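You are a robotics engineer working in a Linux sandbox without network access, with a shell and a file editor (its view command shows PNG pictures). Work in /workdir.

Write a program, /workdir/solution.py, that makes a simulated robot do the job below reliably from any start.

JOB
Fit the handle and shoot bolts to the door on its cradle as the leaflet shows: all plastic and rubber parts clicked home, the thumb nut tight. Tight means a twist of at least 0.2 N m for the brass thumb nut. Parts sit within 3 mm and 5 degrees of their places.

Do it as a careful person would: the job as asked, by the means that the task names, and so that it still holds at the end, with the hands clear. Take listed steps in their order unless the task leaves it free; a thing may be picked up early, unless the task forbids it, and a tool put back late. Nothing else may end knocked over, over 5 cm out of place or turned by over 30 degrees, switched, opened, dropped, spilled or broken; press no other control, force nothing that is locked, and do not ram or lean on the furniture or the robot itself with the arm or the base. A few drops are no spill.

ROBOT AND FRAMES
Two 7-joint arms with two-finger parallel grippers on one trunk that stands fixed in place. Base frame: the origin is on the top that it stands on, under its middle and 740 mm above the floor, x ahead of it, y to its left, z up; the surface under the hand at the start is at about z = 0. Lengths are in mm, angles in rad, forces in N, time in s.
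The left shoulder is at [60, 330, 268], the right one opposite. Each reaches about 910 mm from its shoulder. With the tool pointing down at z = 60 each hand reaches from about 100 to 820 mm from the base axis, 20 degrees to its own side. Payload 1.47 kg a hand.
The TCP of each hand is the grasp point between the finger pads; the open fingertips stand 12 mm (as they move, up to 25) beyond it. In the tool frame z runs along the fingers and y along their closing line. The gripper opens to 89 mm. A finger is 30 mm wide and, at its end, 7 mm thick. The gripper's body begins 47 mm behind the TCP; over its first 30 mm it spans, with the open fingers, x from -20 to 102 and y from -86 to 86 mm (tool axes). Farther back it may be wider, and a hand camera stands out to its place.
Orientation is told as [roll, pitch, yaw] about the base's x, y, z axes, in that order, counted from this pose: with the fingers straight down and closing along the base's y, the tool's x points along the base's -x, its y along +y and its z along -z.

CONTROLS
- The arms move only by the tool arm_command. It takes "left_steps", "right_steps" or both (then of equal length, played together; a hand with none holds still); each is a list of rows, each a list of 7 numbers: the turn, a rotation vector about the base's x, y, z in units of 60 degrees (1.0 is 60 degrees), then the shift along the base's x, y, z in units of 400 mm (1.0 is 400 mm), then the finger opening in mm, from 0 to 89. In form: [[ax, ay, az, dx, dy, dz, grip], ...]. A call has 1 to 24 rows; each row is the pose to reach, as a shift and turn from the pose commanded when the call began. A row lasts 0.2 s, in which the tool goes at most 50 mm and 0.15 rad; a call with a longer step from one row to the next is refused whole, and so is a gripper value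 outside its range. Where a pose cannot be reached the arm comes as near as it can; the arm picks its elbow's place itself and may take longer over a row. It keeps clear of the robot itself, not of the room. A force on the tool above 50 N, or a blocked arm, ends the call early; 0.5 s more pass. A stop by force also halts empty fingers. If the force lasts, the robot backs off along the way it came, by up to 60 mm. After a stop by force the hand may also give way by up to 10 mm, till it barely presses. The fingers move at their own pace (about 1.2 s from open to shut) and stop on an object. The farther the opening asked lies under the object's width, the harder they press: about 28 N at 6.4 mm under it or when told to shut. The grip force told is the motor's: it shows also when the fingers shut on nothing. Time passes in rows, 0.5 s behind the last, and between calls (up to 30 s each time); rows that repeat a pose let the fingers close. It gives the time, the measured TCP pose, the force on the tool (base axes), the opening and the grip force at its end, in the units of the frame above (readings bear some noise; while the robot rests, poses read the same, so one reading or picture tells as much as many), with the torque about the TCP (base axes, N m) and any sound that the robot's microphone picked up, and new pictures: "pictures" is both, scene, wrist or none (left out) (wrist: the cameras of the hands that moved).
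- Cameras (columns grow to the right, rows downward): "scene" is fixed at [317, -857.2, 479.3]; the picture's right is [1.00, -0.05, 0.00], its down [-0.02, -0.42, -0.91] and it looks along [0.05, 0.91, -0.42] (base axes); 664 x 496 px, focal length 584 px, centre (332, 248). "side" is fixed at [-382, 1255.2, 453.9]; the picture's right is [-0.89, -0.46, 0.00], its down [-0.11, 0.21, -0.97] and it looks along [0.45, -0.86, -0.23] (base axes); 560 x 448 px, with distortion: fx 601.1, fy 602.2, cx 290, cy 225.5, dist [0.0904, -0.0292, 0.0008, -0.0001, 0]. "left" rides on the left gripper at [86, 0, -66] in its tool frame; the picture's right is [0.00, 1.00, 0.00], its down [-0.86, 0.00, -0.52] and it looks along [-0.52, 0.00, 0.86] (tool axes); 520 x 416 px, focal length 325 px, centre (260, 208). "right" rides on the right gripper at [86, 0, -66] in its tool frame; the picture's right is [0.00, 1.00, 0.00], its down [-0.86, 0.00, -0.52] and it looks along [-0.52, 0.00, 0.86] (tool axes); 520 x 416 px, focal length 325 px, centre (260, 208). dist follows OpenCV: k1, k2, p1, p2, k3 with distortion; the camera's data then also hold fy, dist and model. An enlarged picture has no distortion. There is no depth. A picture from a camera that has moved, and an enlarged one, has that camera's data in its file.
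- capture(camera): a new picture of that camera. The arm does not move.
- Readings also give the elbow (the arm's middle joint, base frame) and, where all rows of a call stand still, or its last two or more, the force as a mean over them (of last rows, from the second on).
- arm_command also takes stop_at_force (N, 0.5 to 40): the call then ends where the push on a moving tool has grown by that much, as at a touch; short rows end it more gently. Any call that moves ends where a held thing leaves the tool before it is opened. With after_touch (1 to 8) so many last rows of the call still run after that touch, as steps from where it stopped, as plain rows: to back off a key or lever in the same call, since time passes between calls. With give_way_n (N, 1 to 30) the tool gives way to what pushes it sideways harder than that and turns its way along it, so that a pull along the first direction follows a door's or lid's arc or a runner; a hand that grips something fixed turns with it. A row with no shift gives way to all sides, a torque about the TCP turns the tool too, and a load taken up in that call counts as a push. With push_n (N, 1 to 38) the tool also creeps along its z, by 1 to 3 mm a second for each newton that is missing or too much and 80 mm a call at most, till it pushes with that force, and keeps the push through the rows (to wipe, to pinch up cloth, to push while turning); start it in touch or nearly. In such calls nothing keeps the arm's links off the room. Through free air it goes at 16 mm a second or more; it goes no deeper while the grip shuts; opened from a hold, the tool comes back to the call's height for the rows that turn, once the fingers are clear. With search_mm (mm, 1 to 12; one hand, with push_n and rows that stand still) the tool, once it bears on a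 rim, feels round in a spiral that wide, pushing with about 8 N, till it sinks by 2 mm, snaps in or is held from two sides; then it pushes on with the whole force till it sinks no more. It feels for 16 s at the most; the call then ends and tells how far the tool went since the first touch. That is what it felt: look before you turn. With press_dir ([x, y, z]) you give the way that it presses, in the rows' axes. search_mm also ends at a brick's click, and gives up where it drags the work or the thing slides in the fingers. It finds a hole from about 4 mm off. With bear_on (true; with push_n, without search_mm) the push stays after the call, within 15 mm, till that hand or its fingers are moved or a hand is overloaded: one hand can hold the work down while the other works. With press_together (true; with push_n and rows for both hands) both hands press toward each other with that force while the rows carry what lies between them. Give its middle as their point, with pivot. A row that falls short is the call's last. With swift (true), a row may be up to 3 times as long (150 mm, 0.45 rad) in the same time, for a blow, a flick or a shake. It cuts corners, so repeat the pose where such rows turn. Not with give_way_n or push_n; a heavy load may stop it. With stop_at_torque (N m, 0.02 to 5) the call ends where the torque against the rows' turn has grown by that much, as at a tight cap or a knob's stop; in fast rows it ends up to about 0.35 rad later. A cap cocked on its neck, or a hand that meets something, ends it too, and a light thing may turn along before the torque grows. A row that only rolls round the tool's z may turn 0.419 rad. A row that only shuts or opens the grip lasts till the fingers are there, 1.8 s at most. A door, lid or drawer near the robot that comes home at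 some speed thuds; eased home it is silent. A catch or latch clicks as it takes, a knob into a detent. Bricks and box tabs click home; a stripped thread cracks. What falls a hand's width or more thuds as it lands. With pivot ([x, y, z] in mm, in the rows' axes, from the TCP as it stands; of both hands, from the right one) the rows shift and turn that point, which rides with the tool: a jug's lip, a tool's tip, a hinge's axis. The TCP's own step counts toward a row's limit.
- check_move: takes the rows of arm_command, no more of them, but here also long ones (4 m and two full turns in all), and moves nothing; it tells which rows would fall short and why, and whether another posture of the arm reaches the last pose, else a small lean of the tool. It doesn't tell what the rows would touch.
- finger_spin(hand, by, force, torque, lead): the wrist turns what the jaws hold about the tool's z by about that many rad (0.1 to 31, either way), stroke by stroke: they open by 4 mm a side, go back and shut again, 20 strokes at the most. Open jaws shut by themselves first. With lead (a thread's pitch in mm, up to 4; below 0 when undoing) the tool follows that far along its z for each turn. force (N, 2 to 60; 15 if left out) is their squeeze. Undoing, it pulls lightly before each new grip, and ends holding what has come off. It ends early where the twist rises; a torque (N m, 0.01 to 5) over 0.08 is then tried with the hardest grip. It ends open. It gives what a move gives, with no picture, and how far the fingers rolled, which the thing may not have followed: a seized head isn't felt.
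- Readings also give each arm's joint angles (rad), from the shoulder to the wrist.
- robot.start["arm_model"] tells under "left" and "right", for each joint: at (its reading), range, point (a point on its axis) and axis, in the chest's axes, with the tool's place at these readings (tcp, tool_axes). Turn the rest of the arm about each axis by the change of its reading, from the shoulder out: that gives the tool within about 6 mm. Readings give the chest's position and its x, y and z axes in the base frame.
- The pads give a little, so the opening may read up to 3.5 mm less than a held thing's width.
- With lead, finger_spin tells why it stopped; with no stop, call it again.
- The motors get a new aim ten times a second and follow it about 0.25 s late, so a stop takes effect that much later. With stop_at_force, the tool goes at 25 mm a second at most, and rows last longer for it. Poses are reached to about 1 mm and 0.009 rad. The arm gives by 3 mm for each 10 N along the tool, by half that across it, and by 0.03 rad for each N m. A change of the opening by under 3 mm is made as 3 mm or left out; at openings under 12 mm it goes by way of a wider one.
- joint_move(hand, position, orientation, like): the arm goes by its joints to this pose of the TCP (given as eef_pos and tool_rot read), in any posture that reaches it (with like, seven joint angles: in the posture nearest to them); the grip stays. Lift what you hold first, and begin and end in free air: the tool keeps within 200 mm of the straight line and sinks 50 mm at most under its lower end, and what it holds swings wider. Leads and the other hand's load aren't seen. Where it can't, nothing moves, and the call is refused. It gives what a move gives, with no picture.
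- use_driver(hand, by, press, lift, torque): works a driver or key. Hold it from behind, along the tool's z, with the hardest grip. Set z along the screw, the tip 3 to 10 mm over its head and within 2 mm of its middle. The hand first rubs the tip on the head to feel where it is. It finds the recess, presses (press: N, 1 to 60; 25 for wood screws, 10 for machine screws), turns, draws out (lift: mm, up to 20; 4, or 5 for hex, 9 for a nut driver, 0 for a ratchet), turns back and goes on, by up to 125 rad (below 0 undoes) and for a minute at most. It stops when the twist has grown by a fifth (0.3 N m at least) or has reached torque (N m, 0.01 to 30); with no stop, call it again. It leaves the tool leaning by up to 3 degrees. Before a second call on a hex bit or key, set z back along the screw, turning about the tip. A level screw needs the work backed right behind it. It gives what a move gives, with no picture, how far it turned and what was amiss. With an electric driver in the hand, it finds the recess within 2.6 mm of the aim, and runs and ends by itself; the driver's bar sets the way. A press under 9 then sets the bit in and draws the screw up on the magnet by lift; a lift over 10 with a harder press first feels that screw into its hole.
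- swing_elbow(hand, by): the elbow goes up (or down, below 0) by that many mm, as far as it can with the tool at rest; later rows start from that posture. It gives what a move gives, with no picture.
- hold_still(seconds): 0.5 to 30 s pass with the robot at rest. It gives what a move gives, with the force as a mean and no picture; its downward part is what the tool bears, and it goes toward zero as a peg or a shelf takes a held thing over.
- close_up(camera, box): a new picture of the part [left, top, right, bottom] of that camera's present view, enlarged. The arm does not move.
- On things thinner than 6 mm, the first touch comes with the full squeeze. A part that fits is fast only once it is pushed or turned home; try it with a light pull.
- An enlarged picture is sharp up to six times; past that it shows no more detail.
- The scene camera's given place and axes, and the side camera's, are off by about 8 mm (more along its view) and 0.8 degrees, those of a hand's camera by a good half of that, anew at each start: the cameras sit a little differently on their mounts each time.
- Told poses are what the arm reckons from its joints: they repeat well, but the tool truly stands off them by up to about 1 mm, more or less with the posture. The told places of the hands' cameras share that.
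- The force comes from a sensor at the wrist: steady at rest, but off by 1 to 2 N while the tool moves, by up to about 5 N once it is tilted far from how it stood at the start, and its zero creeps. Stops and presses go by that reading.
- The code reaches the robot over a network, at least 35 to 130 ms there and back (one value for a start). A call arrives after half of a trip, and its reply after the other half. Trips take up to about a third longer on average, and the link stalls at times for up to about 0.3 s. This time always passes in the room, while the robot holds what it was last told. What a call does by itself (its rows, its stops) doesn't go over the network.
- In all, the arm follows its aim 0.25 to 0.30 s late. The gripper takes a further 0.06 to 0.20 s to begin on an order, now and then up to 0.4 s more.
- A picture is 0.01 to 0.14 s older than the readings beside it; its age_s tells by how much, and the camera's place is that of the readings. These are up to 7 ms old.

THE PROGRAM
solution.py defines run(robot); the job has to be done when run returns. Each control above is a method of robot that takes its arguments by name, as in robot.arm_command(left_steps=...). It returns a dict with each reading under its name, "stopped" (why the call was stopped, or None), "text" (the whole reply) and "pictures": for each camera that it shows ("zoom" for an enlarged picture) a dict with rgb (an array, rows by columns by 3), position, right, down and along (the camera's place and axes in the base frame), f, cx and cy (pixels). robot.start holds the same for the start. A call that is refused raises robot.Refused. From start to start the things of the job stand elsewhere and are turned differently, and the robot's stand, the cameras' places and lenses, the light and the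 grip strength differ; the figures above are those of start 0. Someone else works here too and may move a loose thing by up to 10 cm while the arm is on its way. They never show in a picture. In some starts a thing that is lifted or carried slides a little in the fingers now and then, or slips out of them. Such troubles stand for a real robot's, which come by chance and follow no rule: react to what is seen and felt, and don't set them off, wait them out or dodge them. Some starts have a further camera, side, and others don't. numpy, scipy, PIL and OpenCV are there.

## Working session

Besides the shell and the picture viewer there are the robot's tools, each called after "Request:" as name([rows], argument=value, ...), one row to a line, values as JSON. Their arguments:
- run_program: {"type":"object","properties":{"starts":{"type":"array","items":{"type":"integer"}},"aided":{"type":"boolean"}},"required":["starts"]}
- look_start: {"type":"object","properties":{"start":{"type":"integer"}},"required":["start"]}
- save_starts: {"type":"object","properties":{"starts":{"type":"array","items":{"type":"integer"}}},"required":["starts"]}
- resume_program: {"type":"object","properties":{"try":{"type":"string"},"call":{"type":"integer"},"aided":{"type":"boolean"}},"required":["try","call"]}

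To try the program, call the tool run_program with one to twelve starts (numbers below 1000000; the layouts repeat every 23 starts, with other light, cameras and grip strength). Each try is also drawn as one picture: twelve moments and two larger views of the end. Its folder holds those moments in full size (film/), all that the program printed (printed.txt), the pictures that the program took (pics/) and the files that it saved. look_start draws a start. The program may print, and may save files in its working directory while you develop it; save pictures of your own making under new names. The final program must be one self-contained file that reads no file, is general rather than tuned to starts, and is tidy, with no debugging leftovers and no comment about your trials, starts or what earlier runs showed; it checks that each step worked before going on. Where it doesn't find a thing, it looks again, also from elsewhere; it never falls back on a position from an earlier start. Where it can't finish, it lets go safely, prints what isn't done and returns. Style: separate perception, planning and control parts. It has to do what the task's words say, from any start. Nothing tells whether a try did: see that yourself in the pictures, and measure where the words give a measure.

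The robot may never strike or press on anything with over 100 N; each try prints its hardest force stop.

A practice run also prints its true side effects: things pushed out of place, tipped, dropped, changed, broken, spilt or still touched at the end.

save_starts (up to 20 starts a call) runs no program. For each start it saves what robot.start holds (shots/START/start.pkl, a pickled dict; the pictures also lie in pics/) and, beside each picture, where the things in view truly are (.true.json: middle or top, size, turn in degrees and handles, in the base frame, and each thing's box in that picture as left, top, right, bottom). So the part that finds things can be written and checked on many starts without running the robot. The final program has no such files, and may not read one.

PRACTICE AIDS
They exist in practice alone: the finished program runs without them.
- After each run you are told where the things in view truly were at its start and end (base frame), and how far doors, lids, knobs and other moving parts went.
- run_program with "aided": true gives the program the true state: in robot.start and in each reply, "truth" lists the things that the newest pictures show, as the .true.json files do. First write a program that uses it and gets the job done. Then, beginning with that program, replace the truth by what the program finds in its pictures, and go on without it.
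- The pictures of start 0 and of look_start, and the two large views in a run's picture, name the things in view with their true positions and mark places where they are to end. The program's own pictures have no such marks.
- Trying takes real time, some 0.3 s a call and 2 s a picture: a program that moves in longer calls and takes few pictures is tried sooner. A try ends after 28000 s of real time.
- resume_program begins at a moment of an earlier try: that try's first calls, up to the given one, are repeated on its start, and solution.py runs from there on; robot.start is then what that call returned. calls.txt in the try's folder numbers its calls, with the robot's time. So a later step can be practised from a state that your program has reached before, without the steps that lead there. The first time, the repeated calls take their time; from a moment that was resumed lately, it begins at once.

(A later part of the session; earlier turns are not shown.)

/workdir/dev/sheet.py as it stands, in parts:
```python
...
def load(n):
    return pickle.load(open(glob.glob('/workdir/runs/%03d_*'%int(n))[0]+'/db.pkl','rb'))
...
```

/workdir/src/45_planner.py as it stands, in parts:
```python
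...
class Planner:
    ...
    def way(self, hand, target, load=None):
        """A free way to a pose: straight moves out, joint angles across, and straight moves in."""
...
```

View /workdir/runs/048_start77/film.png

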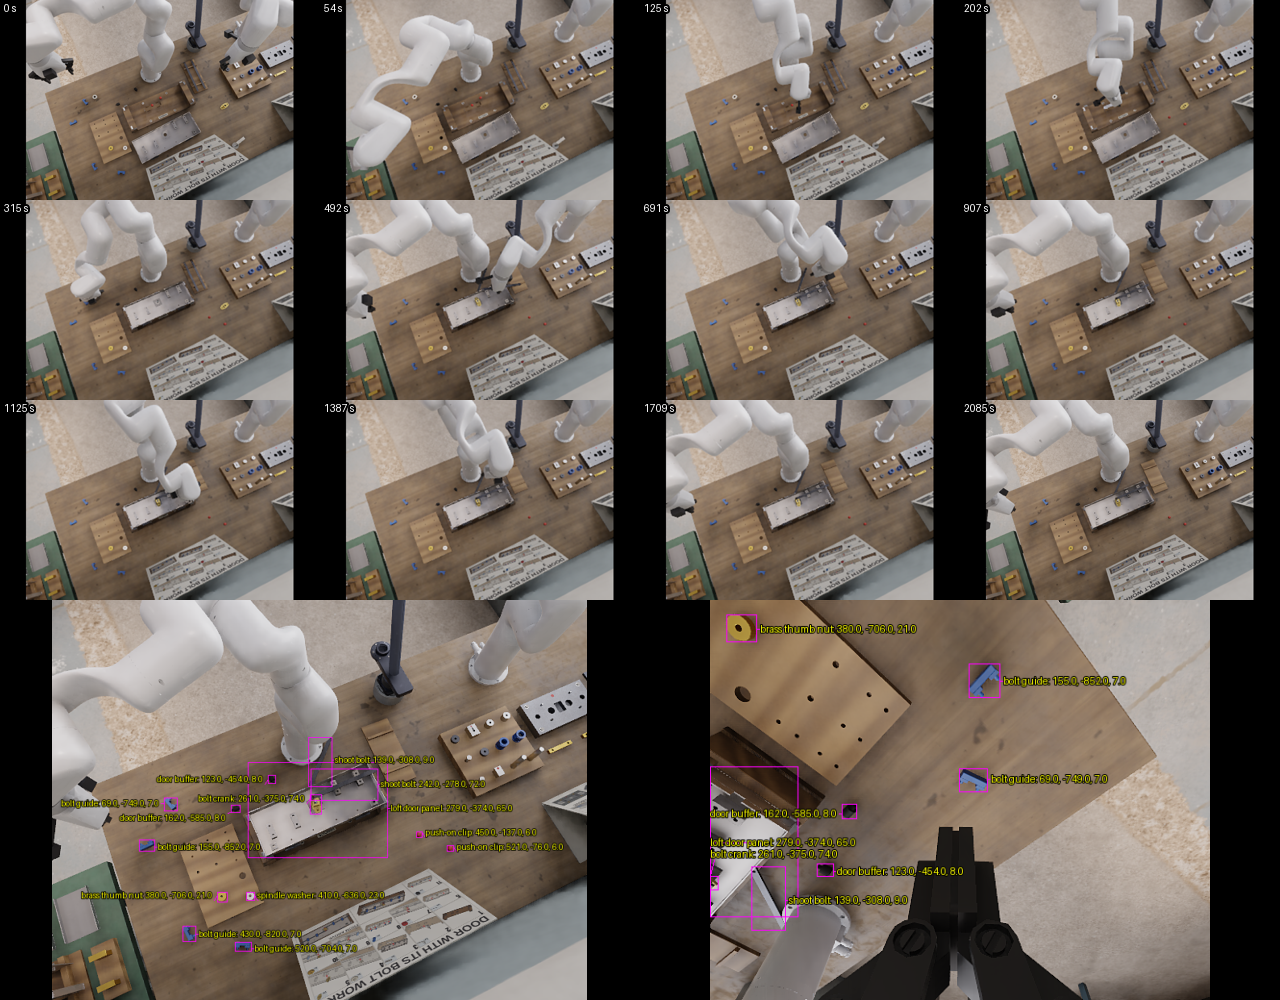

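```bash
cd /workdir && python dev/v.py 48 77 385 437 2 | sed "s|'head pan, tilt': \[[^]]*\],* *||; s| {}||" | grep -v "close_\|seat shift\|> " | cut -c1-230 | tail -22;  python dev/v.py 48 77 470 492 2 | grep -v "close_\|seat shift\|> " | cut -c1-150; cat src/40_kinematics.py
```

```text
388 == fit_parts shoot bolt (B[240.0 -376.3 70.2 y89.9 t0.0])
388 == inspect shoot bolt@[92.4 -118.8 16.7 y-3.1 t0.0]
#277 t392.5 joint  r 257.6,-250.1,181.9 0.031,-0.142,3.117 F0.3,0.6,0.1 g54.9/0
#278 t395.9 joint  r 187.2,-141.8,212.8 0.002,0.253,1.574 F0.5,0.5,0.0 g54.9/0
#280 t405.4 joint  r 153.7,-122.1,98.1 -0.004,0.309,-0.056 F0.3,0.3,0.2 g54.9/0
#281 t406.9 arm_c  r 153.6,-122.1,98.1 -0.004,0.309,-0.056 F0.6,0.4,0.4 g27.7/0
#283 t410.1 arm_c {saf: 5} r 153.9,-121.9,42.9 -0.004,0.314,-0.054 F0.1,0.7,0.2 g27.7/0
#284 t411.5 arm_c  r 153.9,-121.9,42.9 -0.004,0.314,-0.054 F0.1,0.7,0.1 g12.0/28
#285 t412.7 arm_c  r 153.7,-121.8,73.5 -0.004,0.314,-0.054 F0.2,0.3,-0.7 g12.0/28
#286 t413.6 arm_c  r 153.4,-121.3,103.9 -0.002,0.312,-0.054 F0.2,1.0,-0.2 g12.0/28
#287 joint_move REFUSED it found no way there; nothing moved
#288 t417.9 arm_c  r 188.0,-145.1,147.4 -0.23,0.084,-1.117 F0.2,0.8,-0.8 g12.0/28
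#289 t422.1 arm_c  r 219.1,-185.2,193.7 -0.06,-0.167,-2.213 F0.0,0.3,-0.7 g12.0/28
#290 t426.0 arm_c  r 238.9,-237.3,242.0 0.188,-0.033,2.986 F-0.1,0.3,0.3 g0.0/23 STOP 17 (right hand): the held thing left the tool {'the right upper arm leant on something, up to 10 N': ''}
#291 t430.2 arm_c  r 241.5,-306.8,297.0 0.051,0.297,1.709 F0.0,0.5,-0.1 g0.0/23
#292 t431.2 arm_c  r 240.1,-314.9,302.4 0.0,0.314,1.574 F-0.1,0.0,-0.2 g0.0/23
#293 t433.1 arm_c  r 239.5,-315.1,132.5 -0.002,0.319,1.567 F0.1,0.4,0.1 g0.0/22
433 == recover right
#294 t434.7 arm_c {saf: 4} r 240.2,-315.2,141.5 -0.005,0.316,1.567 F0.7,0.6,-0.1 g0.0/23
#295 t435.5 arm_c  r 240.1,-315.4,171.5 -0.005,0.314,1.567 F0.4,0.2,0.0 g0.0/23
436 the fingers don't hold the shoot bolt as they should
436 == inspect shoot bolt@[287.7 -252.5 -21.9 y167.6 t157.5]
#312 t470.0 arm_c  l 155.4,-75.3,97.8 -0.003,0.172,-0.056 F0.2,0.1,0.5 g28.0/0
#314 t474.0 arm_c {saf: 5} l 154.1,-75.1,41.7 -0.008,0.178,-0.039 F0.3,0.0,0.2 g28.0/0
#315 t475.4 arm_c  l 154.1,-75.1,41.6 -0.008,0.178,-0.039 F-0.2,-0.1,0.2 g12.0/28
#316 t476.4 arm_c  l 153.9,-74.7,71.5 -0.007,0.178,-0.039 F0.5,-0.1,-0.6 g12.0/28
#317 t477.6 arm_c  l 154.4,-74.6,136.5 -0.007,0.178,-0.039 F-0.1,0.1,-0.6 g12.0/28
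#318 t478.8 arm_c  l 264.1,-74.6,136.0 -0.007,0.18,-0.04 F0.0,0.3,-0.2 g12.0/28
#319 joint_move REFUSED it found no way there; nothing moved
#320 t483.1 arm_c  l 267.3,-212.2,156.1 0.002,0.106,0.834 F0.1,-0.1,-0.6 g12.0/27
#321 t486.6 arm_c  l 243.8,-304.3,160.2 -0.009,0.162,1.478 F-0.1,-0.1,-0.2 g12.0/28  {'left hand out of reach, approached as far as the arm can': 'row
#322 t487.5 arm_c  l 248.1,-296.2,161.2 -0.01,0.159,1.428 F0.4,0.6,-0.2 g12.0/28
#323 t488.3 arm_c  l 249.4,-289.4,160.1 -0.014,0.147,1.368 F0.2,-0.4,-0.2 g12.0/28
#324 t489.2 arm_c  l 252.3,-282.6,160.5 -0.014,0.146,1.321 F0.1,0.1,-0.2 g12.0/28
#325 t490.1 arm_c  l 254.4,-276.0,160.6 -0.017,0.136,1.272 F0.2,-0.2,-0.3 g12.0/28
490 == recover left
#326 t491.8 arm_c  l 254.3,-276.0,189.3 -0.017,0.136,1.272 F-0.1,0.4,-0.2 g12.0/28
  < placement Grip(l [633.9 -11.1 29.9 y-60.0 t170.0] w14/23 room2.4 hold[54.2, -0.0, 4.2]) 0.3s
# ======================================================================================
# Planning
# ======================================================================================

class Kinematics:
    """One arm's joints. Postures keep the elbow up: the third joint stays at zero."""

    SOLVED = [0, 1, 3, 4, 5, 6]

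    def __init__(self, model, chest):
        self.zero = np.array(model["at"])
        self.limits = np.array(model["range"])
        self.points = apply(chest, model["point"])
        self.axes = unit(np.array(model["axis"]) @ chest[:3, :3].T)
        self.tool = chest @ pose(Rotation.from_matrix(np.array(model["tool_axes"]).T).as_matrix(), model["tcp"])
        self.shoulder = self.points[0]

    def chain(self, joints):
        """Tool poses, and the points and axes of the joints, for rows of joint angles."""
        joints = np.atleast_2d(joints)
        R, p = np.tile(np.eye(3), (len(joints), 1, 1)), np.zeros((len(joints), 3))
        points, axes = [], []
        for point, axis, a in zip(self.points, self.axes, (joints - self.zero).T):
            points.append(R @ point + p)
            axes.append(R @ axis)
            K = np.cross(np.eye(3), axis)
            R = R @ (np.eye(3) + np.sin(a)[:, None, None] * K + (1 - np.cos(a))[:, None, None] * (K @ K))
            p = points[-1] - R @ point
        tools = np.tile(np.eye(4), (len(joints), 1, 1))
        tools[:, :3, :3], tools[:, :3, 3] = R @ self.tool[:3, :3], R @ self.tool[:3, 3] + p
        return tools, np.stack(points, axis=1), np.stack(axes, axis=1)

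    def solve(self, targets):
        """Joint angles for tool poses, and how far each posture keeps from the arm's limits.

        That room is in rad; it is below zero where the pose is out of reach.
        """
        targets = np.reshape(targets, (-1, 4, 4))
        joints = np.tile([0.0, 0.0, 0.0, 2.0, 0.0, 1.2, 0.0], (len(targets), 1))
        wrist = targets[:, :3, 3] - 247 * targets[:, :3, 2] - self.shoulder
        joints[:, 0] = np.arctan2(wrist[:, 1], wrist[:, 0]) * np.sign(self.axes[0, 2])
        tools, _, axes = self.chain(joints)
        twist = Rotation.from_matrix(targets[:, :3, :3] @ tools[:, :3, :3].transpose(0, 2, 1)).as_quat()
        joints[:, 6] = 2 * np.arctan2((twist[:, :3] * axes[:, 6]).sum(axis=1), twist[:, 3])
        for _ in range(16):
            tools, points, axes = self.chain(joints)
            error = np.c_[turn_vector(targets[:, :3, :3] @ tools[:, :3, :3].transpose(0, 2, 1)),
                          (targets[:, :3, 3] - tools[:, :3, 3]) / 300]
            if np.abs(error).max() < 1e-3:
                break
            J = np.concatenate([axes, np.cross(axes, tools[:, None, :3, 3] - points) / 300], axis=2)[:, self.SOLVED]
            step = np.linalg.solve(J @ J.transpose(0, 2, 1) + 1e-3 * np.eye(6), J @ error[..., None])[..., 0]
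            joints[:, self.SOLVED] += step / np.maximum(np.abs(step).max(axis=1, keepdims=True) / 0.5, 1)
        joints[:, [0, 4, 6]] = wrap(joints[:, [0, 4, 6]])
        room = np.minimum(joints - self.limits[:, 0], self.limits[:, 1] - joints) * (1, 1, 1, 2, 1, 1, 1)
        room = np.minimum.reduce([room.min(axis=1), joints[:, 5] - 0.15, joints[:, 3] - 0.6])
        return joints, np.where(np.abs(error).max(axis=1) < 3e-3, room, -1.0)

    def spare(self, joints):
        """How much room the arm leaves to the rest of the robot, for rows of joint angles."""
        tools, points, _ = self.chain(joints)
        limbs = [(points[:, 4] + share * (points[:, 3] - points[:, 4]), 78) for share in (0.2, 0.4, 0.6)]
        limbs += [(points[:, 4], 70), (points[:, 6], 62)]
        limbs += [(tools[:, :3, :3] @ np.array(point, float) + tools[:, :3, 3], radius)
                  for point, radius in (((0, 0, -110), 50), ((0, 0, -20), 70), ((90, 0, -85), 35))]
        x, y, z = self.shoulder
        posts = [((x, -y, z), 200 * Z, 121), ((x, -y, 0), z * Z, 45),
                 ((0, 0, 0), 70 * Z, 20), ((-60, 0, 0), 600 * Z, 36)]
        column, chest = ((x, y, 0), 195 * Z, 60), ((-10, -260, 200), 520 * Y, 42)
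        gripper = [(tools[:, :3, 3] + depth * tools[:, :3, 2], radius) for depth, radius in ((5, 49), (-56, 69))]
        pairs = [*itertools.product(limbs, posts), *itertools.product([*gripper, limbs[4], limbs[-1]], [column]),
                 (limbs[3], chest)]
        return np.min([np.linalg.norm(limb - np.clip(limb, start, start + span), axis=1) - radius - girth
                       for (limb, radius), (start, span, girth) in pairs], axis=0)

    def forearm(self, joints):
        """Points on the underside of the forearm and the wrist, for rows of joint angles."""
        points = self.chain(joints)[1]
        line = points[:, 4, None] + (points[:, 3] - points[:, 4])[:, None] * np.array([[0], [0.3], [0.6]])
        hull = np.array([(0, 0, -62), (60, 0, -30), (-60, 0, -30), (0, 60, -30), (0, -60, -30)])
        return (line[:, :, None] + hull).reshape(len(points), -1, 3)
```

```bash
cd /workdir && sed -n 1,215p src/45_planner.py
```

```text
class Relief:
    """The height of the things over a stretch of the bench, with the things swollen by three margins."""

    def __init__(self, solids, low, high, cell, margins):
        self.low, self.cell = np.array(low, float), cell
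        heights = np.zeros(np.ceil((high - self.low) / cell).astype(int), np.float32)
        for planes, corners in solids.bodies:
            first = np.maximum((corners.min(axis=0)[:2] - margins[0] - self.low) // cell, 0).astype(int)
            last = np.minimum((corners.max(axis=0)[:2] + margins[0] - self.low) // cell + 2, heights.shape).astype(int)
            if np.all(last > first):
                x, y = np.mgrid[first[0]:last[0], first[1]:last[1]] * cell + self.low[:, None, None]
                patch = heights[first[0]:last[0], first[1]:last[1]]
                np.maximum(patch, body_top(planes, x, y, margins[0]), out=patch)
        sizes = [2 * round((margin - margins[0]) / cell) + 1 for margin in margins]
        self.heights = np.dstack([cv2.dilate(heights, cv2.getStructuringElement(cv2.MORPH_ELLIPSE, (size, size)))
                                  for size in sizes])

    def room(self, points):
        """For each row of points, how far the lowest stays above the things, at each margin."""
        points = points.astype(np.float32)
        rows, columns = ((points[..., k] - np.float32(self.low[k])) / np.float32(self.cell) for k in (0, 1))
        heights = cv2.remap(self.heights, columns, rows, cv2.INTER_NEAREST)
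        return np.stack([(points[..., 2] - heights[..., k]).min(axis=1) for k in range(3)], axis=1)

    def room_at(self, tools, probes):
        """The same for probe points that ride with each of some tool poses."""
        probes = np.c_[probes, np.ones(len(probes))].T.astype(np.float32)
        batches = np.array_split(np.asarray(tools, np.float32)[:, :3], len(tools) // 300 + 1)
        return np.vstack([self.room((batch.reshape(-1, 4) @ probes).reshape(len(batch), 3, -1).swapaxes(1, 2))
                          for batch in batches])


@functools.lru_cache(None)
def probes_of(gap, sweep):
    """Probe points on the fingers, and on the rest of the hand."""
    boxes = finger_boxes(gap, sweep)
    return box_probes(boxes[:8], 3.4), box_probes(boxes[8:] + HAND_BOXES, 15.0)


Holds = namedtuple("Holds", "poses widths costs leaders")
Holds.__doc__ = "Tool poses in a part's frame; leaders names for each a hold that is turned the same way."
Berth = namedtuple("Berth", "pose release care anchor perch", defaults=[0.0])
Berth.__doc__ = """A place for a part: how far above it the fingers may let go, the cost of a leaning tool,
the thing with the hole or pin that takes the part, if any, and how high the part rests till it is made fast."""
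Options = namedtuple("Options", "keys tools parts joints costs")
Options.__doc__ = "The holds that work at a berth; a key numbers the hand and the hold."
Grip = namedtuple("Grip", "hand tool part width opening room berth")
Grip.__doc__ = "Poses of the tool and of the part, the part's width, the opening and the room under the fingers."


HEADROOM = 55.0  # how far above its work a hand comes and goes
TILTS = np.radians([a + b for a in range(0, 360, 90) for b in (0, 10, 18, 25, 35, 45, 55, 65, 72, 80)])


@functools.lru_cache(None)
def holds_of(kind):
    """All the ways in which the pads can cover enough of a pinch of this kind of part."""
    body = np.vstack([kind.shape.points, kind.shape.solids.corners])
    offsets = np.array([(across, 0, depth) for across in range(-12, 13, 2) for depth in range(-4, 9)])
    poses, widths, costs, leaders = [], [], [], []
    for pinch in kind.pinches:
        side, tip, endwise = np.cross(pinch.up, pinch.axis), fingertip(pinch.width), pinch.axis is Z
        face = np.array([a * pinch.half_length * side + b * pinch.half_height * pinch.up
                         for a in np.linspace(-1, 1, 9) for b in np.linspace(-1, 1, 13)])
        tilts = [0.0] if endwise and not kind.folds else TILTS
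        for tilt, flip in itertools.product(tilts, (1, -1) if kind.folds == 1 or endwise else (1,)):
            z = -np.cos(tilt) * pinch.up - np.sin(tilt) * side
            R = np.c_[np.cross(flip * pinch.axis, z), flip * pinch.axis, z]
            pads, rest = (points @ R - offsets[:, None] for points in (face, body - pinch.middle))
            # the pads end a little short of the fingertips
            cover = (np.abs(pads[..., 0]) < 14.5) * np.clip(-pads[..., 2] / 2.5 - 0.3, 0, 1)
            share = cover.mean(axis=1) * (cover.max(axis=1) > 0.85)
            in_way = (np.abs(rest[..., 1]) > pinch.width / 2 + 0.3) & (np.abs(rest[..., 0]) < 17) & (rest[..., 2] < 1)
            enough = share > (0.7 if endwise else 0.2)
            if kind in THIN_KINDS and tilt % PI == 0:  # upright fingers can go on down to the ground
                enough |= (offsets[:, 2] >= 0) & (np.abs(offsets[:, 0]) <= 8)
            good = np.flatnonzero(enough & ~(in_way | (rest[..., 2] < -55)).any(axis=1))
            if len(good):
                leaders += [len(poses) + len(good) // 2] * len(good)
            for k in good:
                poses.append(pose(R, pinch.middle + R @ (offsets[k] - tip * Z)))
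                hidden = max(-inverse(poses[-1])[0, 3] - 25, 0)  # the seat should lie on the camera's side
                widths.append(pinch.width)
                costs.append(4 * (1 - share[k]) ** 2 + 0.04 * abs(offsets[k, 0]) + 0.04 * abs(offsets[k, 2] - 4)
                             + 0.3 * hidden + pinch.cost)
    return Holds(*map(np.array, (poses, widths, costs, leaders)))


def alike(poses, T, span, turned):
    """Which of some poses lie within so many mm and rad of another."""
    near = np.linalg.norm(poses[:, :3, 3] - T[:3, 3], axis=1) < span
    return near & ((poses[:, :3, :3] * T[:3, :3]).sum(axis=(1, 2)) > 1 + 2 * np.cos(turned))


def tool_down(position, yaw, pitch=0.0):
    return pose(turn(yaw * Z) @ turn(pitch * Y) @ TOOL_DOWN, position)


class Planner:
    """Plans for the bench as it is known now, leaving out the things that are being worked on."""

    REGRIP = 4.0  # the cost of setting a part down on its way

    def __init__(self, bench, hands, without=(), failed=(), foreseen=None):
        self.bench, self.hands, self.failed = bench, hands, failed
        self.solids = bench.solids(without) + (foreseen or Solids())
        self.coarse = Relief(self.solids + TRUNK_PLATE, (-200, -1300), (950, 1300), 4.0, (6, 12, 22))
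        self._fine = {}

    def fine(self, tools):
        """A fine relief of the stretch around some tool poses."""
        places = np.asarray(tools)[:, :2, 3]
        middle = 20 * np.round(np.median(places, axis=0) / 20)
        half = max(90, 30 * np.ceil((np.abs(places - middle).max() + 45) / 30))
        if (*middle, half) not in self._fine:
            self._fine[(*middle, half)] = Relief(self.solids, middle - half, middle + half, 0.5, (0.7, 2, 4.5))
        return self._fine[(*middle, half)]

    def postures(self, hand, tools):
        """Joint angles for tool poses, with a cost that is infinite where the arm can't go or rise from."""
        joints, room = hand.kinematics.solve(tools)
        spare, rows = hand.kinematics.spare(joints), room > 0
        if rows.any():
            raised, room_above = hand.kinematics.solve(at(z=HEADROOM) @ tools[rows])
            room[rows] = np.minimum(room[rows], room_above + 0.02)
            spare[rows] = np.minimum(spare[rows], hand.kinematics.spare(raised))
        clear = self.coarse.room(hand.kinematics.forearm(joints))[:, 0] > 0
        cost = 8 * np.maximum(0.3 - room, 0) + np.maximum(70 - spare, 0) ** 2 / 1000 + 0.5 * hand.parked
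        cost += 5.0 * sum(alike(tools, tool, 70, 0.5) for failed_hand, tool in self.failed if failed_hand is hand)
        for tool in hand.beyond:
            clear &= ~alike(tools, tool, 25, 0.25)
        return joints, np.where((room > 0.04) & clear & (spare > 0), cost, np.inf)

    def crowding(self, tools, width, sweep):
        """The cost of how near the hand comes to other things at each pose; infinite where it would touch."""
        fingers, body = probes_of(width, sweep)
        room = self.fine(tools).room_at(tools, fingers)
        costs = 1.2 * np.maximum(1.5 - room[:, 0], 0) + (room[:, 1:] < 0.3) @ (2.0, 0.7)
        costs[room[:, 0] < 0.3] = np.inf
        free = np.isfinite(costs)
        if free.any():
            room = self.coarse.room_at(tools[free], body)
            costs[free] += np.where(room[:, 0] > 3, (room[:, 1:] < (6, 12)) @ (1.5, 0.4), np.inf)
        return costs

    def options(self, kind, holds, berth, placing):
        """The holds that work for picking a part from a berth, or for placing it there."""
        parts = np.array([berth.pose @ face @ twin for face in kind.faces for twin in kind.twins])
        parts[:, 2, 3] += placing * berth.release
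        leaders, group = np.unique(holds.leaders, return_inverse=True)
        led = parts[:, None] @ holds.poses[leaders]
        lean, slope = np.arccos(np.clip(-led[..., 2, 2], -1, 1)), np.abs(led[..., 2, 1])
        usable = (lean < 1.16) & (slope < (0.15 if placing else 0.6))
        joints, reach = np.zeros((2, *usable.shape, 7)), np.full((2, *usable.shape), np.inf)
        for side, hand in enumerate(self.hands if usable.any() else ()):
            joints[side][usable], reach[side][usable] = self.postures(hand, led[usable])
        reach += (berth.care if placing else 1.5) * lean ** 2 + 6 * slope + 0.5 * np.maximum(-led[..., 2, 0], 0)
        reach += 0.3 * berth.release * (placing and berth.anchor is None)
        variant, hold = np.nonzero(np.isfinite(reach).any(axis=0)[:, group])
        tools, costs = parts[variant] @ holds.poses[hold], np.zeros(len(hold))
        for width in np.unique(holds.widths[hold]):
            rows = holds.widths[hold] == width
            costs[rows] = self.crowding(tools[rows], width, 5 if placing else 7)
        costs = costs + reach[:, variant, group[hold]]
        side, row = np.nonzero(np.isfinite(costs))
        return Options(side * len(holds.poses) + hold[row], tools[row], parts[variant[row]],
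                       joints[side, variant[row], group[hold[row]]], costs[side, row])

    def picks(self, kind, T):
        """The holds that work for picking a part that lies at a pose."""
        return self.options(kind, holds_of(kind), Berth(T, 0, 0, None), False)

    def _grip(self, holds, options, row, berth, sweeps):
        side, hold = divmod(options.keys[row], len(holds.poses))
        tool, width = options.tools[row], holds.widths[hold]
        rooms = [self.fine([tool]).room_at([tool], probes_of(width, sweep)[0])[0] for sweep in sweeps]
        sweep = max([s for s, room in zip(sweeps, rooms) if room[1] > 0.3], default=sweeps[0])
        return Grip(self.hands[side], tool, options.parts[row], width, width + sweep, rooms[0][0], berth)

    def route(self, part, goals, stops=()):
        """The first pick and placement on the cheapest way of a part to one of the goals, by way of any stops.

        Gives its cost too, which is infinite where there is no way.
        """
        kind, holds, here = part.kind, holds_of(part.kind), Berth(part.pose, 0, 0, None)
        styles = np.tile(holds.costs, 2)

        def cheapest(options):
            costs = np.full(len(styles), np.inf)
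            np.minimum.at(costs, options.keys, options.costs)
            return costs

        pick = self.picks(kind, part.pose)
        if not len(pick.keys):
            return np.inf, None, None
        berths = [*goals, *stops]
        places = [self.options(kind, holds, berth, True) for berth in berths]
        arrivals = np.array([cheapest(place) for place in places])
        departures = [cheapest(self.picks(kind, kind.settled(stop.pose))) + styles + self.REGRIP for stop in stops]
        onward = np.r_[np.zeros(len(goals)), np.full(len(stops), np.inf)]
        for _ in range(3):
            remainder = (arrivals + onward[:, None]).min(axis=0)
            onward[len(goals):] = [(departure + remainder).min() for departure in departures]
        totals = arrivals + onward[:, None] + cheapest(pick) + styles
        best = (np.inf, None, None, None)
        for index, key in zip(*np.unravel_index(np.argsort(totals, axis=None)[:200], totals.shape)):
            if totals[index, key] >= best[0]:
                break
            place, hand = places[index], self.hands[key // len(holds.poses)]
            first, second = np.flatnonzero(pick.keys == key), np.flatnonzero(place.keys == key)
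            travel = (np.abs(pick.joints[first] - hand.joints).max(axis=1)[:, None]
                      + np.abs(pick.joints[first, None] - place.joints[second]).max(axis=2))
            costs = pick.costs[first, None] + place.costs[second] + 0.15 * travel + onward[index] + styles[key]
            a, b = np.unravel_index(costs.argmin(), costs.shape)
            best = min(best, (costs[a, b], index, first[a], second[b]), key=lambda choice: choice[0])
```

```bash
cd /workdir && sed -n 215,482p src/45_planner.py; grep -l "leant on" runs/0[3-4]*/out.txt | wc -l; grep -h "leant on" runs/0[3-4]*/out.txt | sed "s/.*\(the [a-z]* [a-z ]* leant on[^']*\).*/\1/" | sort | uniq -c
```

```text
            best = min(best, (costs[a, b], index, first[a], second[b]), key=lambda choice: choice[0])
        cost, index, first, second = best
        if index is None:
            return np.inf, None, None
        return (cost, self._grip(holds, pick, first, here, (7, 11, 16)),
                self._grip(holds, places[index], second, berths[index], (5, 9)))

    def journey(self, part, seats=()):
        """The route to the first of some seats, with as few stops tried as will do; without seats, to a free spot.

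        At a stop the part stands on the board, lies in its usual way, drops into it, lies as now, or on its side.
        """
        if not seats:
            route = self.route(part, self.spots(part))
            return route if route[0] < 12 else self.route(part, self.spots(part) + self.spots(part, part.pose))
        goals, stops = seats[:1], seats[1:] + self.stands(part.kind)
        route = self.route(part, goals, stops)
        for limit, rests in ((17, [None]), (17, part.kind.leans), (28, [part.pose]), (45, part.kind.rests[1:2])):
            if route[0] > limit and rests:
                stops = stops + [spot for rest in rests for spot in self.spots(part, rest)]
                route = self.route(part, goals, stops)
        return route

    def placement(self, hand, kind, held, width, berths):
        """The best way to place a part as the hand now holds it, or None."""
        holds = Holds(np.array([inverse(held)]), np.array([width]), np.zeros(1), np.zeros(1, int))
        choices = []
        for berth in berths:
            options = self.options(kind, holds, berth, True)
            costs = options.costs + 0.3 * np.abs(options.joints - hand.joints).max(axis=1, initial=0)
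            choices += [(costs[row], options, row, berth) for row in np.flatnonzero(options.keys == hand.side)]
        if not choices:
            return None
        return self._grip(holds, *min(choices, key=lambda choice: choice[0])[1:], (5, 9))

    def stands(self, kind):
        """The free places on the kit board where a part can stand upright."""
        places = {GUIDE: GUIDE_STANDS, BUFFER: BUFFER_STANDS}.get(kind, [])
        poses = [self.bench.board.pose @ at(x, y, BOARD_TOP) for x, y in places]
        free = [T for T in poses if self.coarse.room_at([T], kind.shape.points * (1, 1, 0))[0, 1] > -1]
        return [Berth(T, 4.0, 2.0, self.bench.board) for T in free]

    def spots(self, part, rest=None, releases=(1.0, 6.0)):
        """Berths on free stretches of the bench, near a part and where both arms reach.

        The part lies there in its usual way, or tilted as in a given pose.
        """
        kind, near = part.kind, part.middle
        rest = kind.rests[0] if rest is None else kind.grounded(rest[:3, :3])
        heights = self.coarse.heights[..., 0]
        rows, columns = np.mgrid[:heights.shape[0]:3, :heights.shape[1]:3].reshape(2, -1)
        points = np.c_[self.coarse.low + self.coarse.cell * np.c_[rows, columns], heights[rows, columns]]
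        ahead, aside, _ = (points - self.bench.cradle.pose[:3, 3]).T
        inside = (points[:, 0] > 110) & (ahead < 345) & (aside > -510) & (aside < 400)
        free = np.full(len(points), -kind.radius)
        for level in (0, BOARD_TOP):
            bare = (np.abs(heights - level) < 0.5).astype(np.uint8)
            free += cv2.distanceTransform(bare, cv2.DIST_L2, 5)[rows, columns] * self.coarse.cell
        points, free = points[inside & (free > 12)], free[inside & (free > 12)]
        if not len(points):
            return []
        reaches = np.array([np.linalg.norm((points - hand.kinematics.shoulder)[:, :2], axis=1) for hand in self.hands])
        strain = np.maximum(np.abs(reaches - 430) - 130, 0) / 25
        costs = np.maximum(70 - free, 0) / 8 + 2 * (points[:, 2] > 0) + np.linalg.norm(points - near, axis=1) / 300
        chosen = {int(np.argmin(costs + share)) for share in (strain.min(axis=0), strain.max(axis=0))}
        return [Berth(shifted(T, points[k]), release, 1.5, None)
                for k in chosen for release in releases for T in kind.spun(rest, PI / 3)]

    def placement_aside(self, hand, part, held, width):
        """The same on a free stretch of the bench: lying in its usual way if it can, else as it is held."""
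        for rest in (None, tool_down((0, 0, 0), 0) @ held, hand.pose @ held):
            grip = self.placement(hand, part.kind, held, width, self.spots(part, rest, (1, 5, 10, 18)))
            if grip:
                return grip
        return None

    @staticmethod
    def _pushers(part, frame, dragging):
        """Poses of shut fingers just behind, or on top of, a part that is to go along a frame's x, and their costs."""
        corners = apply(inverse(frame) @ part.pose, part.shape.solids.corners)
        (rear, _, low), high = corners.min(axis=0), corners[:, 2].max()
        top = corners[corners[:, 2] > high - 0.8]
        tools, costs = [], []
        for yaw, pitch, roll in itertools.product(range(4), (0, 0.35, -0.35, 0.7, -0.7), np.arange(-3, 4) * 0.22):
            R = turn(roll * X) @ turn(pitch * Y) @ turn(yaw * PI / 2 * Z) @ TOOL_DOWN
            fingers = probes_of(0.0, 0.0)[0] @ R.T
            lowest, places = fingers[:, 2].min(), []
            if dragging:
                tip = fingers[fingers[:, 2] < lowest + 0.8].mean(axis=0)
                for aside in 0.35 * np.ptp(top, axis=0) * np.array([0 * X, X, -X, Y, -Y]):
                    place = top.mean(axis=0) + aside - tip
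                    places.append((np.r_[place[:2], high + 1.2 - lowest], 0.2 * np.linalg.norm(aside)))
            else:
                for z, aside in itertools.product((low + 2, (low + high) / 2 - 1), (0, -4, 4)):
                    tips = fingers[fingers[:, 2] - lowest < max(high - z, 1)]
                    places.append(((rear - 3 - tips[:, 0].max(), aside - tips[:, 1].mean(), z - lowest),
                                   0.2 * abs(aside) + (yaw % 2 == 0) + 0.2 * (z - low)))
            tools += [frame @ pose(R, place) for place, _ in places]
            costs += [3 * pitch ** 2 + 4 * roll ** 2 + cost for _, cost in places]
        return np.array(tools), np.array(costs)

    def _pushes(self, part, dragging):
        """The free pushes of a part: each with its shift, the fingers' first poses and their costs."""
        middle, body = part.middle, apply(part.pose, np.vstack([part.shape.solids.corners, part.shape.points[::3]]))
        span, floor = part.kind.radius + 190, body[:, 2].min()
        around, crowded = (Relief(solids, middle[:2] - span, middle[:2] + span, 1.0, (0.7, 2, 4.5))
                           for solids in (self.solids, self.solids + part.solids))
        core, near = middle + 0.7 * (body - middle), self.solids.near(middle, span)
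        core[:, 2] = (core[:, 2] if part.kind in THIN_KINDS else floor) + 2.5
        fingers, palm = probes_of(0.0, 0.0)
        headings, axis = np.arange(24) * PI / 12, part.pose[:3, 2]
        if dragging and not part.kind.folds and abs(axis[2]) < 0.5:  # dragged across its axis, it would only roll
            headings = np.arctan2(axis[1], axis[0]) + np.array([0, PI])
        elif part.kind is BOLT:
            headings = yaw_of(part.pose) + np.arange(4) * PI / 2
        for heading in headings:
            frame = at(*middle[:2], 0, heading)
            tools, costs = self._pushers(part, frame, dragging)
            for length in range(0, 131, 10):
                shift = length * frame[:3, 0]
                room = (around if length else crowded).room_at(pose(position=shift) @ tools, fingers)
                tools, costs = tools[room[:, 0] > 0.3], (costs + 0.3 * (room[:, 1] < 0.3))[room[:, 0] > 0.3]
                if len(tools):
                    clear = self.coarse.room_at(pose(position=shift) @ tools, palm)[:, 0] > 3
                    best = np.argsort(costs[clear])[:240]
                    tools, costs = tools[clear][best], costs[clear][best]
                blocked = near.clearance(core + shift).min() < 0 or near.level_under(core + shift).max() < floor - 2.5
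                if not len(tools) or (length and blocked):
                    break
                if length in (20, 40, 60, 90, 130):
                    yield shift, tools[:120], costs[:120]

    def _shoves(self, part, dragging):
        """Some pushes or drags that the arms can do, each with a cost that tells how well the part then lies."""
        corners, pushes, choices = apply(part.pose, part.shape.solids.corners), [], []
        for shift, tools, costs in self._pushes(part, dragging):
            gap = min(self.solids.clearance(corners + shift + 3 * Z).min(), 45)
            cost = 0.05 * np.linalg.norm(shift) - 0.1 * gap + 0.1 * max(110 - (part.middle + shift)[0], 0)
            pushes.append((shift, tools, costs + cost))
        for shift, tools, costs in sorted(pushes, key=lambda push: push[2].min()):
            totals = np.array([costs + sum(self.postures(hand, pose(position=end) @ tools)[1] for end in (0, shift))
                               for hand in self.hands])
            side, row = np.unravel_index(totals.argmin(), totals.shape)
            if np.isfinite(totals[side, row]):
                picks = self.picks(part.kind, shifted(part.pose, shift))
                cost = totals[side, row] + picks.costs.min(initial=20) - np.log1p(len(picks.keys)) + 4 * dragging
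                choices.append((cost, self.hands[side], tools[row], shift, dragging))
            if len(choices) >= 12 and min(choice[0] for choice in choices) < 3 + 4 * dragging or len(choices) >= 40:
                break
        return choices

    def shove(self, part):
        """The best way to move a part with shut fingers to where it can be taken, or None.

        Gives the hand, its first pose, its shift, and whether it drags the part by its top rather than pushing it.
        """
        choices = self._shoves(part, False)
        if min((choice[0] for choice in choices), default=np.inf) > 6:
            choices += self._shoves(part, True)
        return min(choices, key=lambda choice: choice[0])[1:] if choices else None

    def touch(self, point, gap, sweep, leans):
        """The best hand and pose for bringing the fingertips, at a gap, down on a point; or None."""
        tools, costs = [], []
        for yaw, lean in itertools.product(np.arange(24) * PI / 12, leans):
            for across in [12 * np.sign(lean)] if lean else (0, -4, 4) if len(leans) > 1 else (0,):
                tools.append(tool_down(point, yaw, lean) @ at(across, 0, -fingertip(gap)))
                costs.append(30 * lean ** 2 + 0.1 * abs(across))
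        tools = np.array(tools)
        return self._best(self.hands, tools, costs + self.crowding(tools, gap, sweep))

    def _best(self, hands, tools, costs):
        choices = []
        for hand in hands:
            joints, reach = self.postures(hand, tools)
            totals = costs + reach + 0.3 * np.abs(joints - hand.joints).max(axis=1)
            choices.append((totals.min(), hand, tools[totals.argmin()]))
        cost, hand, tool = min(choices, key=lambda choice: choice[0])
        return (hand, tool) if np.isfinite(cost) else None

    def viewpoint(self, hands, point, reach, pitch, radius=0.0, unlike=(), heading=None):
        """The best hand and pose for seeing a point from so far off, from another side than some views."""
        targets = point + radius * np.array([X, -X, Y, -Y, 0 * Z]) + 3 * Z
        others = (self.solids + TRUNK_PLATE).near(point, reach)
        tools, costs = [], []
        for yaw, lean, scale in itertools.product(np.arange(24) * PI / 12, (0.55, 0.25, -0.05, -0.35), (1, 1.3)):
            camera = tool_down((0, 0, 0), yaw, lean) @ hands[0].mount
            eye = point - scale * reach * camera[:3, 2]
            tools.append(tool_down(eye - camera[:3, 3], yaw, lean))
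            same = sum(max(0.6 - angle(eye - point, view.eye - point), 0) for view in unlike)
            hidden = others.hide(targets, eye).mean() if radius else 0
            astray = 0 if heading is None else abs(wrap(yaw - heading))
            costs.append(3 * abs(lean - pitch) + 5 * (scale - 1) + 12 * same + 6 * hidden + 1.2 * astray)
        tools = np.array(tools)
        room = self.coarse.room_at(tools, self._outline(89.0))[:, 2]
        return self._best(hands, tools, np.where(room > 25, costs, np.inf))

    def parking(self, hand):
        """A pose out of the other arm's way."""
        place = (170, 2.5 * hand.kinematics.shoulder[1], 330)
        tools = np.array([tool_down(place, yaw) for yaw in np.arange(24) * PI / 12])
        return self._best([hand], tools, 0.0)[1]

    @staticmethod
    def _outline(gap):
        return box_probes(finger_boxes(gap) + HAND_BOXES, 25.0)

    def way(self, hand, target, load=None):
        """A free way to a pose: straight moves out, joint angles across, and straight moves in."""
        probes = np.vstack([self._outline(hand.gap)] + ([] if load is None else [load]))
        tight = hand.kinematics.spare([hand.joints, hand.kinematics.solve(target)[0][0]]).min(initial=0) - 3

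        def gates(T):
            """Poses to swing from or to: their cost, the corner on the way, the pose, its joints and the room."""
            outward = (T[:3, 3] - hand.kinematics.shoulder) * (1, 1, 0)
            easier = unit(outward) * np.clip(400 - np.linalg.norm(outward), -180, 120)
            legs = [[shifted(T, lift * Z + share * step) for share in np.linspace(0, 1, 8)]
                    for lift in (0, 30, 65, 110, 170, 250) for step in (0 * X, 110 * X, easier)]
            legs += [[shifted(T, share * (easier + lift * Z)) for share in np.linspace(0, 1, 8)] for lift in (70, 150)]
            ends = np.array([leg[k] for leg in legs for k in (0, -1)])
            joints, reach = hand.kinematics.solve(ends)
            reach[hand.kinematics.spare(joints) < tight] = -1
            for tool in hand.beyond:
                reach[alike(ends, tool, 25, 0.25) & ~alike(ends, T, 1, 0.1)] = -1
            rooms = [self.coarse.room_at(leg, probes)[:, 0].min() + 10 if distance(leg[0], leg[-1]) else np.inf
                     for leg in legs]
            return [(distance(T, leg[0]) + 1.5 * distance(leg[0], leg[-1]), leg[0], leg[-1], q, room)
                    for leg, q, r, room in zip(legs, joints[1::2], np.minimum(reach[::2], reach[1::2]), rooms)
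                    if r > 0 or distance(T, leg[-1]) < 1]

        choices = []
        outs = [gate if gate[0] else (*gate[:3], hand.joints, gate[4]) for gate in gates(hand.pose)]
        for out, into in sorted(itertools.product(outs, gates(target)), key=lambda pair: pair[0][0] + pair[1][0]):
            joints = np.linspace(out[3], into[3], int(np.abs(into[3] - out[3]).max() / 0.06) + 2)
            swing = self.coarse.room_at(hand.kinematics.chain(joints)[0], probes)[:, 1:].mean(axis=1).min()
            least = min(out[4], into[4], swing, self.coarse.room(hand.kinematics.forearm(joints))[:, 0].min() + 18,
                        hand.kinematics.spare(joints).min() - tight + 15)
            choices.append((least, (out[1:3], joints, (into[2], into[1], target))))
            if least >= 18:
                break
        least, way = max(choices, key=lambda choice: choice[0])
        return way if least > 10 else None

    def door_grips(self, poses):
        """Tool poses in the door's frame for carrying it by opposite places of its wall, one for each hand.

        They have to work at each of some poses of the door, the first of which is its present one.
        """
        places = [((x, 179.15), 0.0, abs(x) / 30) for x in (0, -25, 25)]
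        places += [((x, y), PI / 2, 1.0) for x in (-64.15, 64.15) for y in (140, 120)]
        turns, choices = list(itertools.product((0, PI), np.radians(range(-30, 31, 10)))), []
        for (x, y), yaw, cost in places:
            grips = {}
            for hand, side in zip(self.hands, (1, -1)):
                holds = np.array([tool_down((side * x, side * y, 5 + 14 * abs(np.sin(lean))), yaw + flip, lean)
                                  @ at(z=-fingertip(2)) for flip, lean in turns])
                costs = 6 * np.square(turns)[:, 1] + sum(self.crowding(T @ holds, 2.0, 16) for T in poses)
                costs += np.where(np.abs(holds[:, :3, 1] @ poses[0][2, :3]) < 0.35, 0, np.inf)
                raised, reach = self.postures(hand, shifted(poses[0], 110 * Z) @ holds)
                for T in poses[:2]:
                    joints, further = self.postures(hand, T @ holds)
                    reach = reach + np.where(np.abs(joints - raised).max(axis=1) < 2.5, further, np.inf)
                grips[hand], cost = holds[(costs + reach).argmin()], cost + (costs + reach).min()
            choices.append((cost, grips))
        cost, grips = min(choices, key=lambda choice: choice[0])
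        return grips if np.isfinite(cost) else None


2
      1 the right upper arm leant on something, up to 10 N
      1 the right upper arm leant on something, up to 6 N
```

```bash
cd /workdir
cat > dev/wb2.py <<'E'
import pickle,glob,numpy as np
rows=[]
for f in glob.glob('/workdir/shots/*/start.pkl'):
    s=pickle.load(open(f,'rb'))
    for c in('left','right'):
        im=s['pictures'][c]['rgb'].astype(float); m=im.reshape(-1,3).mean(0)
        rows.append((int(f.split('/')[3]),c[0],m.mean(),np.log(m[0]/m[1]),np.log(m[1]/m[2]),(im.max(2)>250).mean()))
a=np.array([r[2:] for r in rows]); print(len(a)); print(np.percentile(a,[0,2,5,25,50,75,95,98,100],axis=0).round(2))
for k in(0,1,2):
    o=np.argsort(a[:,k]); print([(rows[i][0],rows[i][1],round(a[i,k],2)) for i in list(o[:3])+list(o[-3:])])
E
python dev/wb2.py; grep -n "def robot_room" -A14 src/20_shapes.py; grep -n "def door_shape" -A22 src/20_shapes.py; cat dev/resume.py | head -50; cat dev/resume.json
```

```text
86
[[6.6920e+01 0.0000e+00 2.0000e-02 0.0000e+00]
 [7.2810e+01 1.0000e-02 3.0000e-02 0.0000e+00]
 [7.5800e+01 2.0000e-02 6.0000e-02 0.0000e+00]
 [8.4070e+01 6.0000e-02 9.0000e-02 0.0000e+00]
 [9.2650e+01 9.0000e-02 1.2000e-01 0.0000e+00]
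 [1.0007e+02 1.1000e-01 1.6000e-01 0.0000e+00]
 [1.2039e+02 1.5000e-01 2.2000e-01 0.0000e+00]
 [1.3510e+02 1.6000e-01 2.2000e-01 1.0000e-02]
 [1.5631e+02 1.6000e-01 2.3000e-01 9.0000e-02]]
[(11, 'r', np.float64(66.92)), (18, 'l', np.float64(71.38)), (9, 'r', np.float64(73.42)), (3, 'l', np.float64(134.6)), (2014, 'r', np.float64(136.27)), (12, 'r', np.float64(156.31))]
[(1, 'l', np.float64(0.0)), (2010, 'l', np.float64(0.0)), (15, 'r', np.float64(0.01)), (6, 'r', np.float64(0.16)), (2017, 'r', np.float64(0.16)), (18, 'r', np.float64(0.16))]
[(2010, 'l', np.float64(0.02)), (1, 'l', np.float64(0.02)), (2004, 'l', np.float64(0.04)), (2006, 'r', np.float64(0.22)), (18, 'r', np.float64(0.23)), (2017, 'r', np.float64(0.23))]
123:def robot_room():
124-    """The arms' columns and the trunk."""
125-    s = Shape().cylinder(48, 0, 110).box(-120, 0, -28, 28, 0, 120)
126-    s.box(-150, 14, -22, 22, 0, 250).box(-200, -22, -22, 22, 0, 620)
127-    for y in (-330, 330):
128-        s.cylinder(66, 0, 16, 60, y).cylinder(50, 16, 300, 60, y).box(-60, 60, y - 30, y + 30, 0, 70)
129-    return s.solids
130-
131-
132-def handle_shape():
133-    s = Shape(2.0).box(-11.9, 79.8, -8.9, 8.9, 0, 9.5).cylinder(8, 9.5, 37, edges="sides")
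134-    s.spacing = 1.3
135-    s.cylinder(17.1, 37, 39.7, edges="top").cylinder(6, 39.7, 52, edges="foot sides")
136-    s.box(-4, 4, -4, 4, 52, 68, "top sides").cylinder(3, 68, 85, edges="sides")
137-    return s.cone(3, 85, 2, 86, edges="top")
41:def door_shape():
42-    s = Shape(6.0).box(-65, 65, -180, 180, 0, 2, "foot")
43-    for k in (-1, 1):
44-        notch = SPINDLE_X - 20 * k
45-        s.box(65 * k, 63.3 * k, -180, 180, 0, 26, "").line((65 * k, -180, 26), (65 * k, 180, 26))
46-        for x0, x1, top in ((-65, notch - 7, 26), (notch - 7, notch + 7, BOSS_TOP), (notch + 7, 65, 26)):
47-            s.box(x0, x1, 180 * k, 178.3 * k, 0, top, "").line((x0, 180 * k, top), (x1, 180 * k, top))
48-        for j in (-1, 1):
49-            s.line((notch + 7 * j, 179.3 * k, BOSS_TOP), (notch + 7 * j, 179.3 * k, 26))
50-            s.line((65 * j, 180 * k, 0), (65 * j, 180 * k, 26))
51-        s.box(65, 73, 78 * k, 122 * k, 0, 10, "")
52-    s.spacing = 3.0
53-    for x, y in GUIDE_BOSSES:
54-        s.box(x - 21, x + 21, y - 8, y + 8, 2, BOSS_TOP, "top sides")
55-        s.circle(2.55, BOSS_TOP, x - 13, y).circle(2.55, BOSS_TOP, x + 13, y)
56-    for x, y in BUFFER_BOSSES:
57-        s.box(x - 9, x + 9, y - 9, y + 9, 2, 12, "top sides").circle(3.5, 12, x, y)
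58-    for y in (-100, -35, 35, 100):
59-        s.circle(2, 2.2, 47, y)
60-    s.box(SPINDLE_X - 20, SPINDLE_X + 20, -20, 20, 2, 6, "top")
61-    s.spacing = 1.5
62-    return s.circle(9, 6, SPINDLE_X, 0)
63-
# serves the first calls of an earlier try from its log, then goes on with the live robot
import pickle as _pk2, json as _js
class _Hybrid:
    def __init__(s,live):
        cfg=_js.load(open('/workdir/dev/resume.json')); s.live=live; s.Refused=live.Refused; s.n=0; s.log=[]
        with open('/workdir/runs/%s/log.pkl'%cfg['try'],'rb') as f:
            while len(s.log)<=cfg['call']: s.log.append(_pk2.load(f))
        s.start=s.un(s.log[0][2])
    def un(s,r): return dict(r,pictures={k:dict(p,rgb=cv2.imdecode(p['rgb'],1)) for k,p in r['pictures'].items()})
    def __getattr__(s,name):
        def call(**kw):
            s.n+=1
            if s.n>=len(s.log): return getattr(s.live,name)(**kw)
            n,k,r=s.log[s.n]
            if n!=name: raise RuntimeError('call %d: %s but log has %s'%(s.n,name,n))
            if name=='joint_move' and np.abs(np.subtract(k['position'],kw['position'])).max()>3: print('DIVERGES',s.n,k['position'],kw['position'])
            if isinstance(r,str): raise s.Refused(r)
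            return s.un(r)
        return call
_run0=run
def run(robot): _run0(_Hybrid(robot))
{"try":"031_start9","call":511}
```

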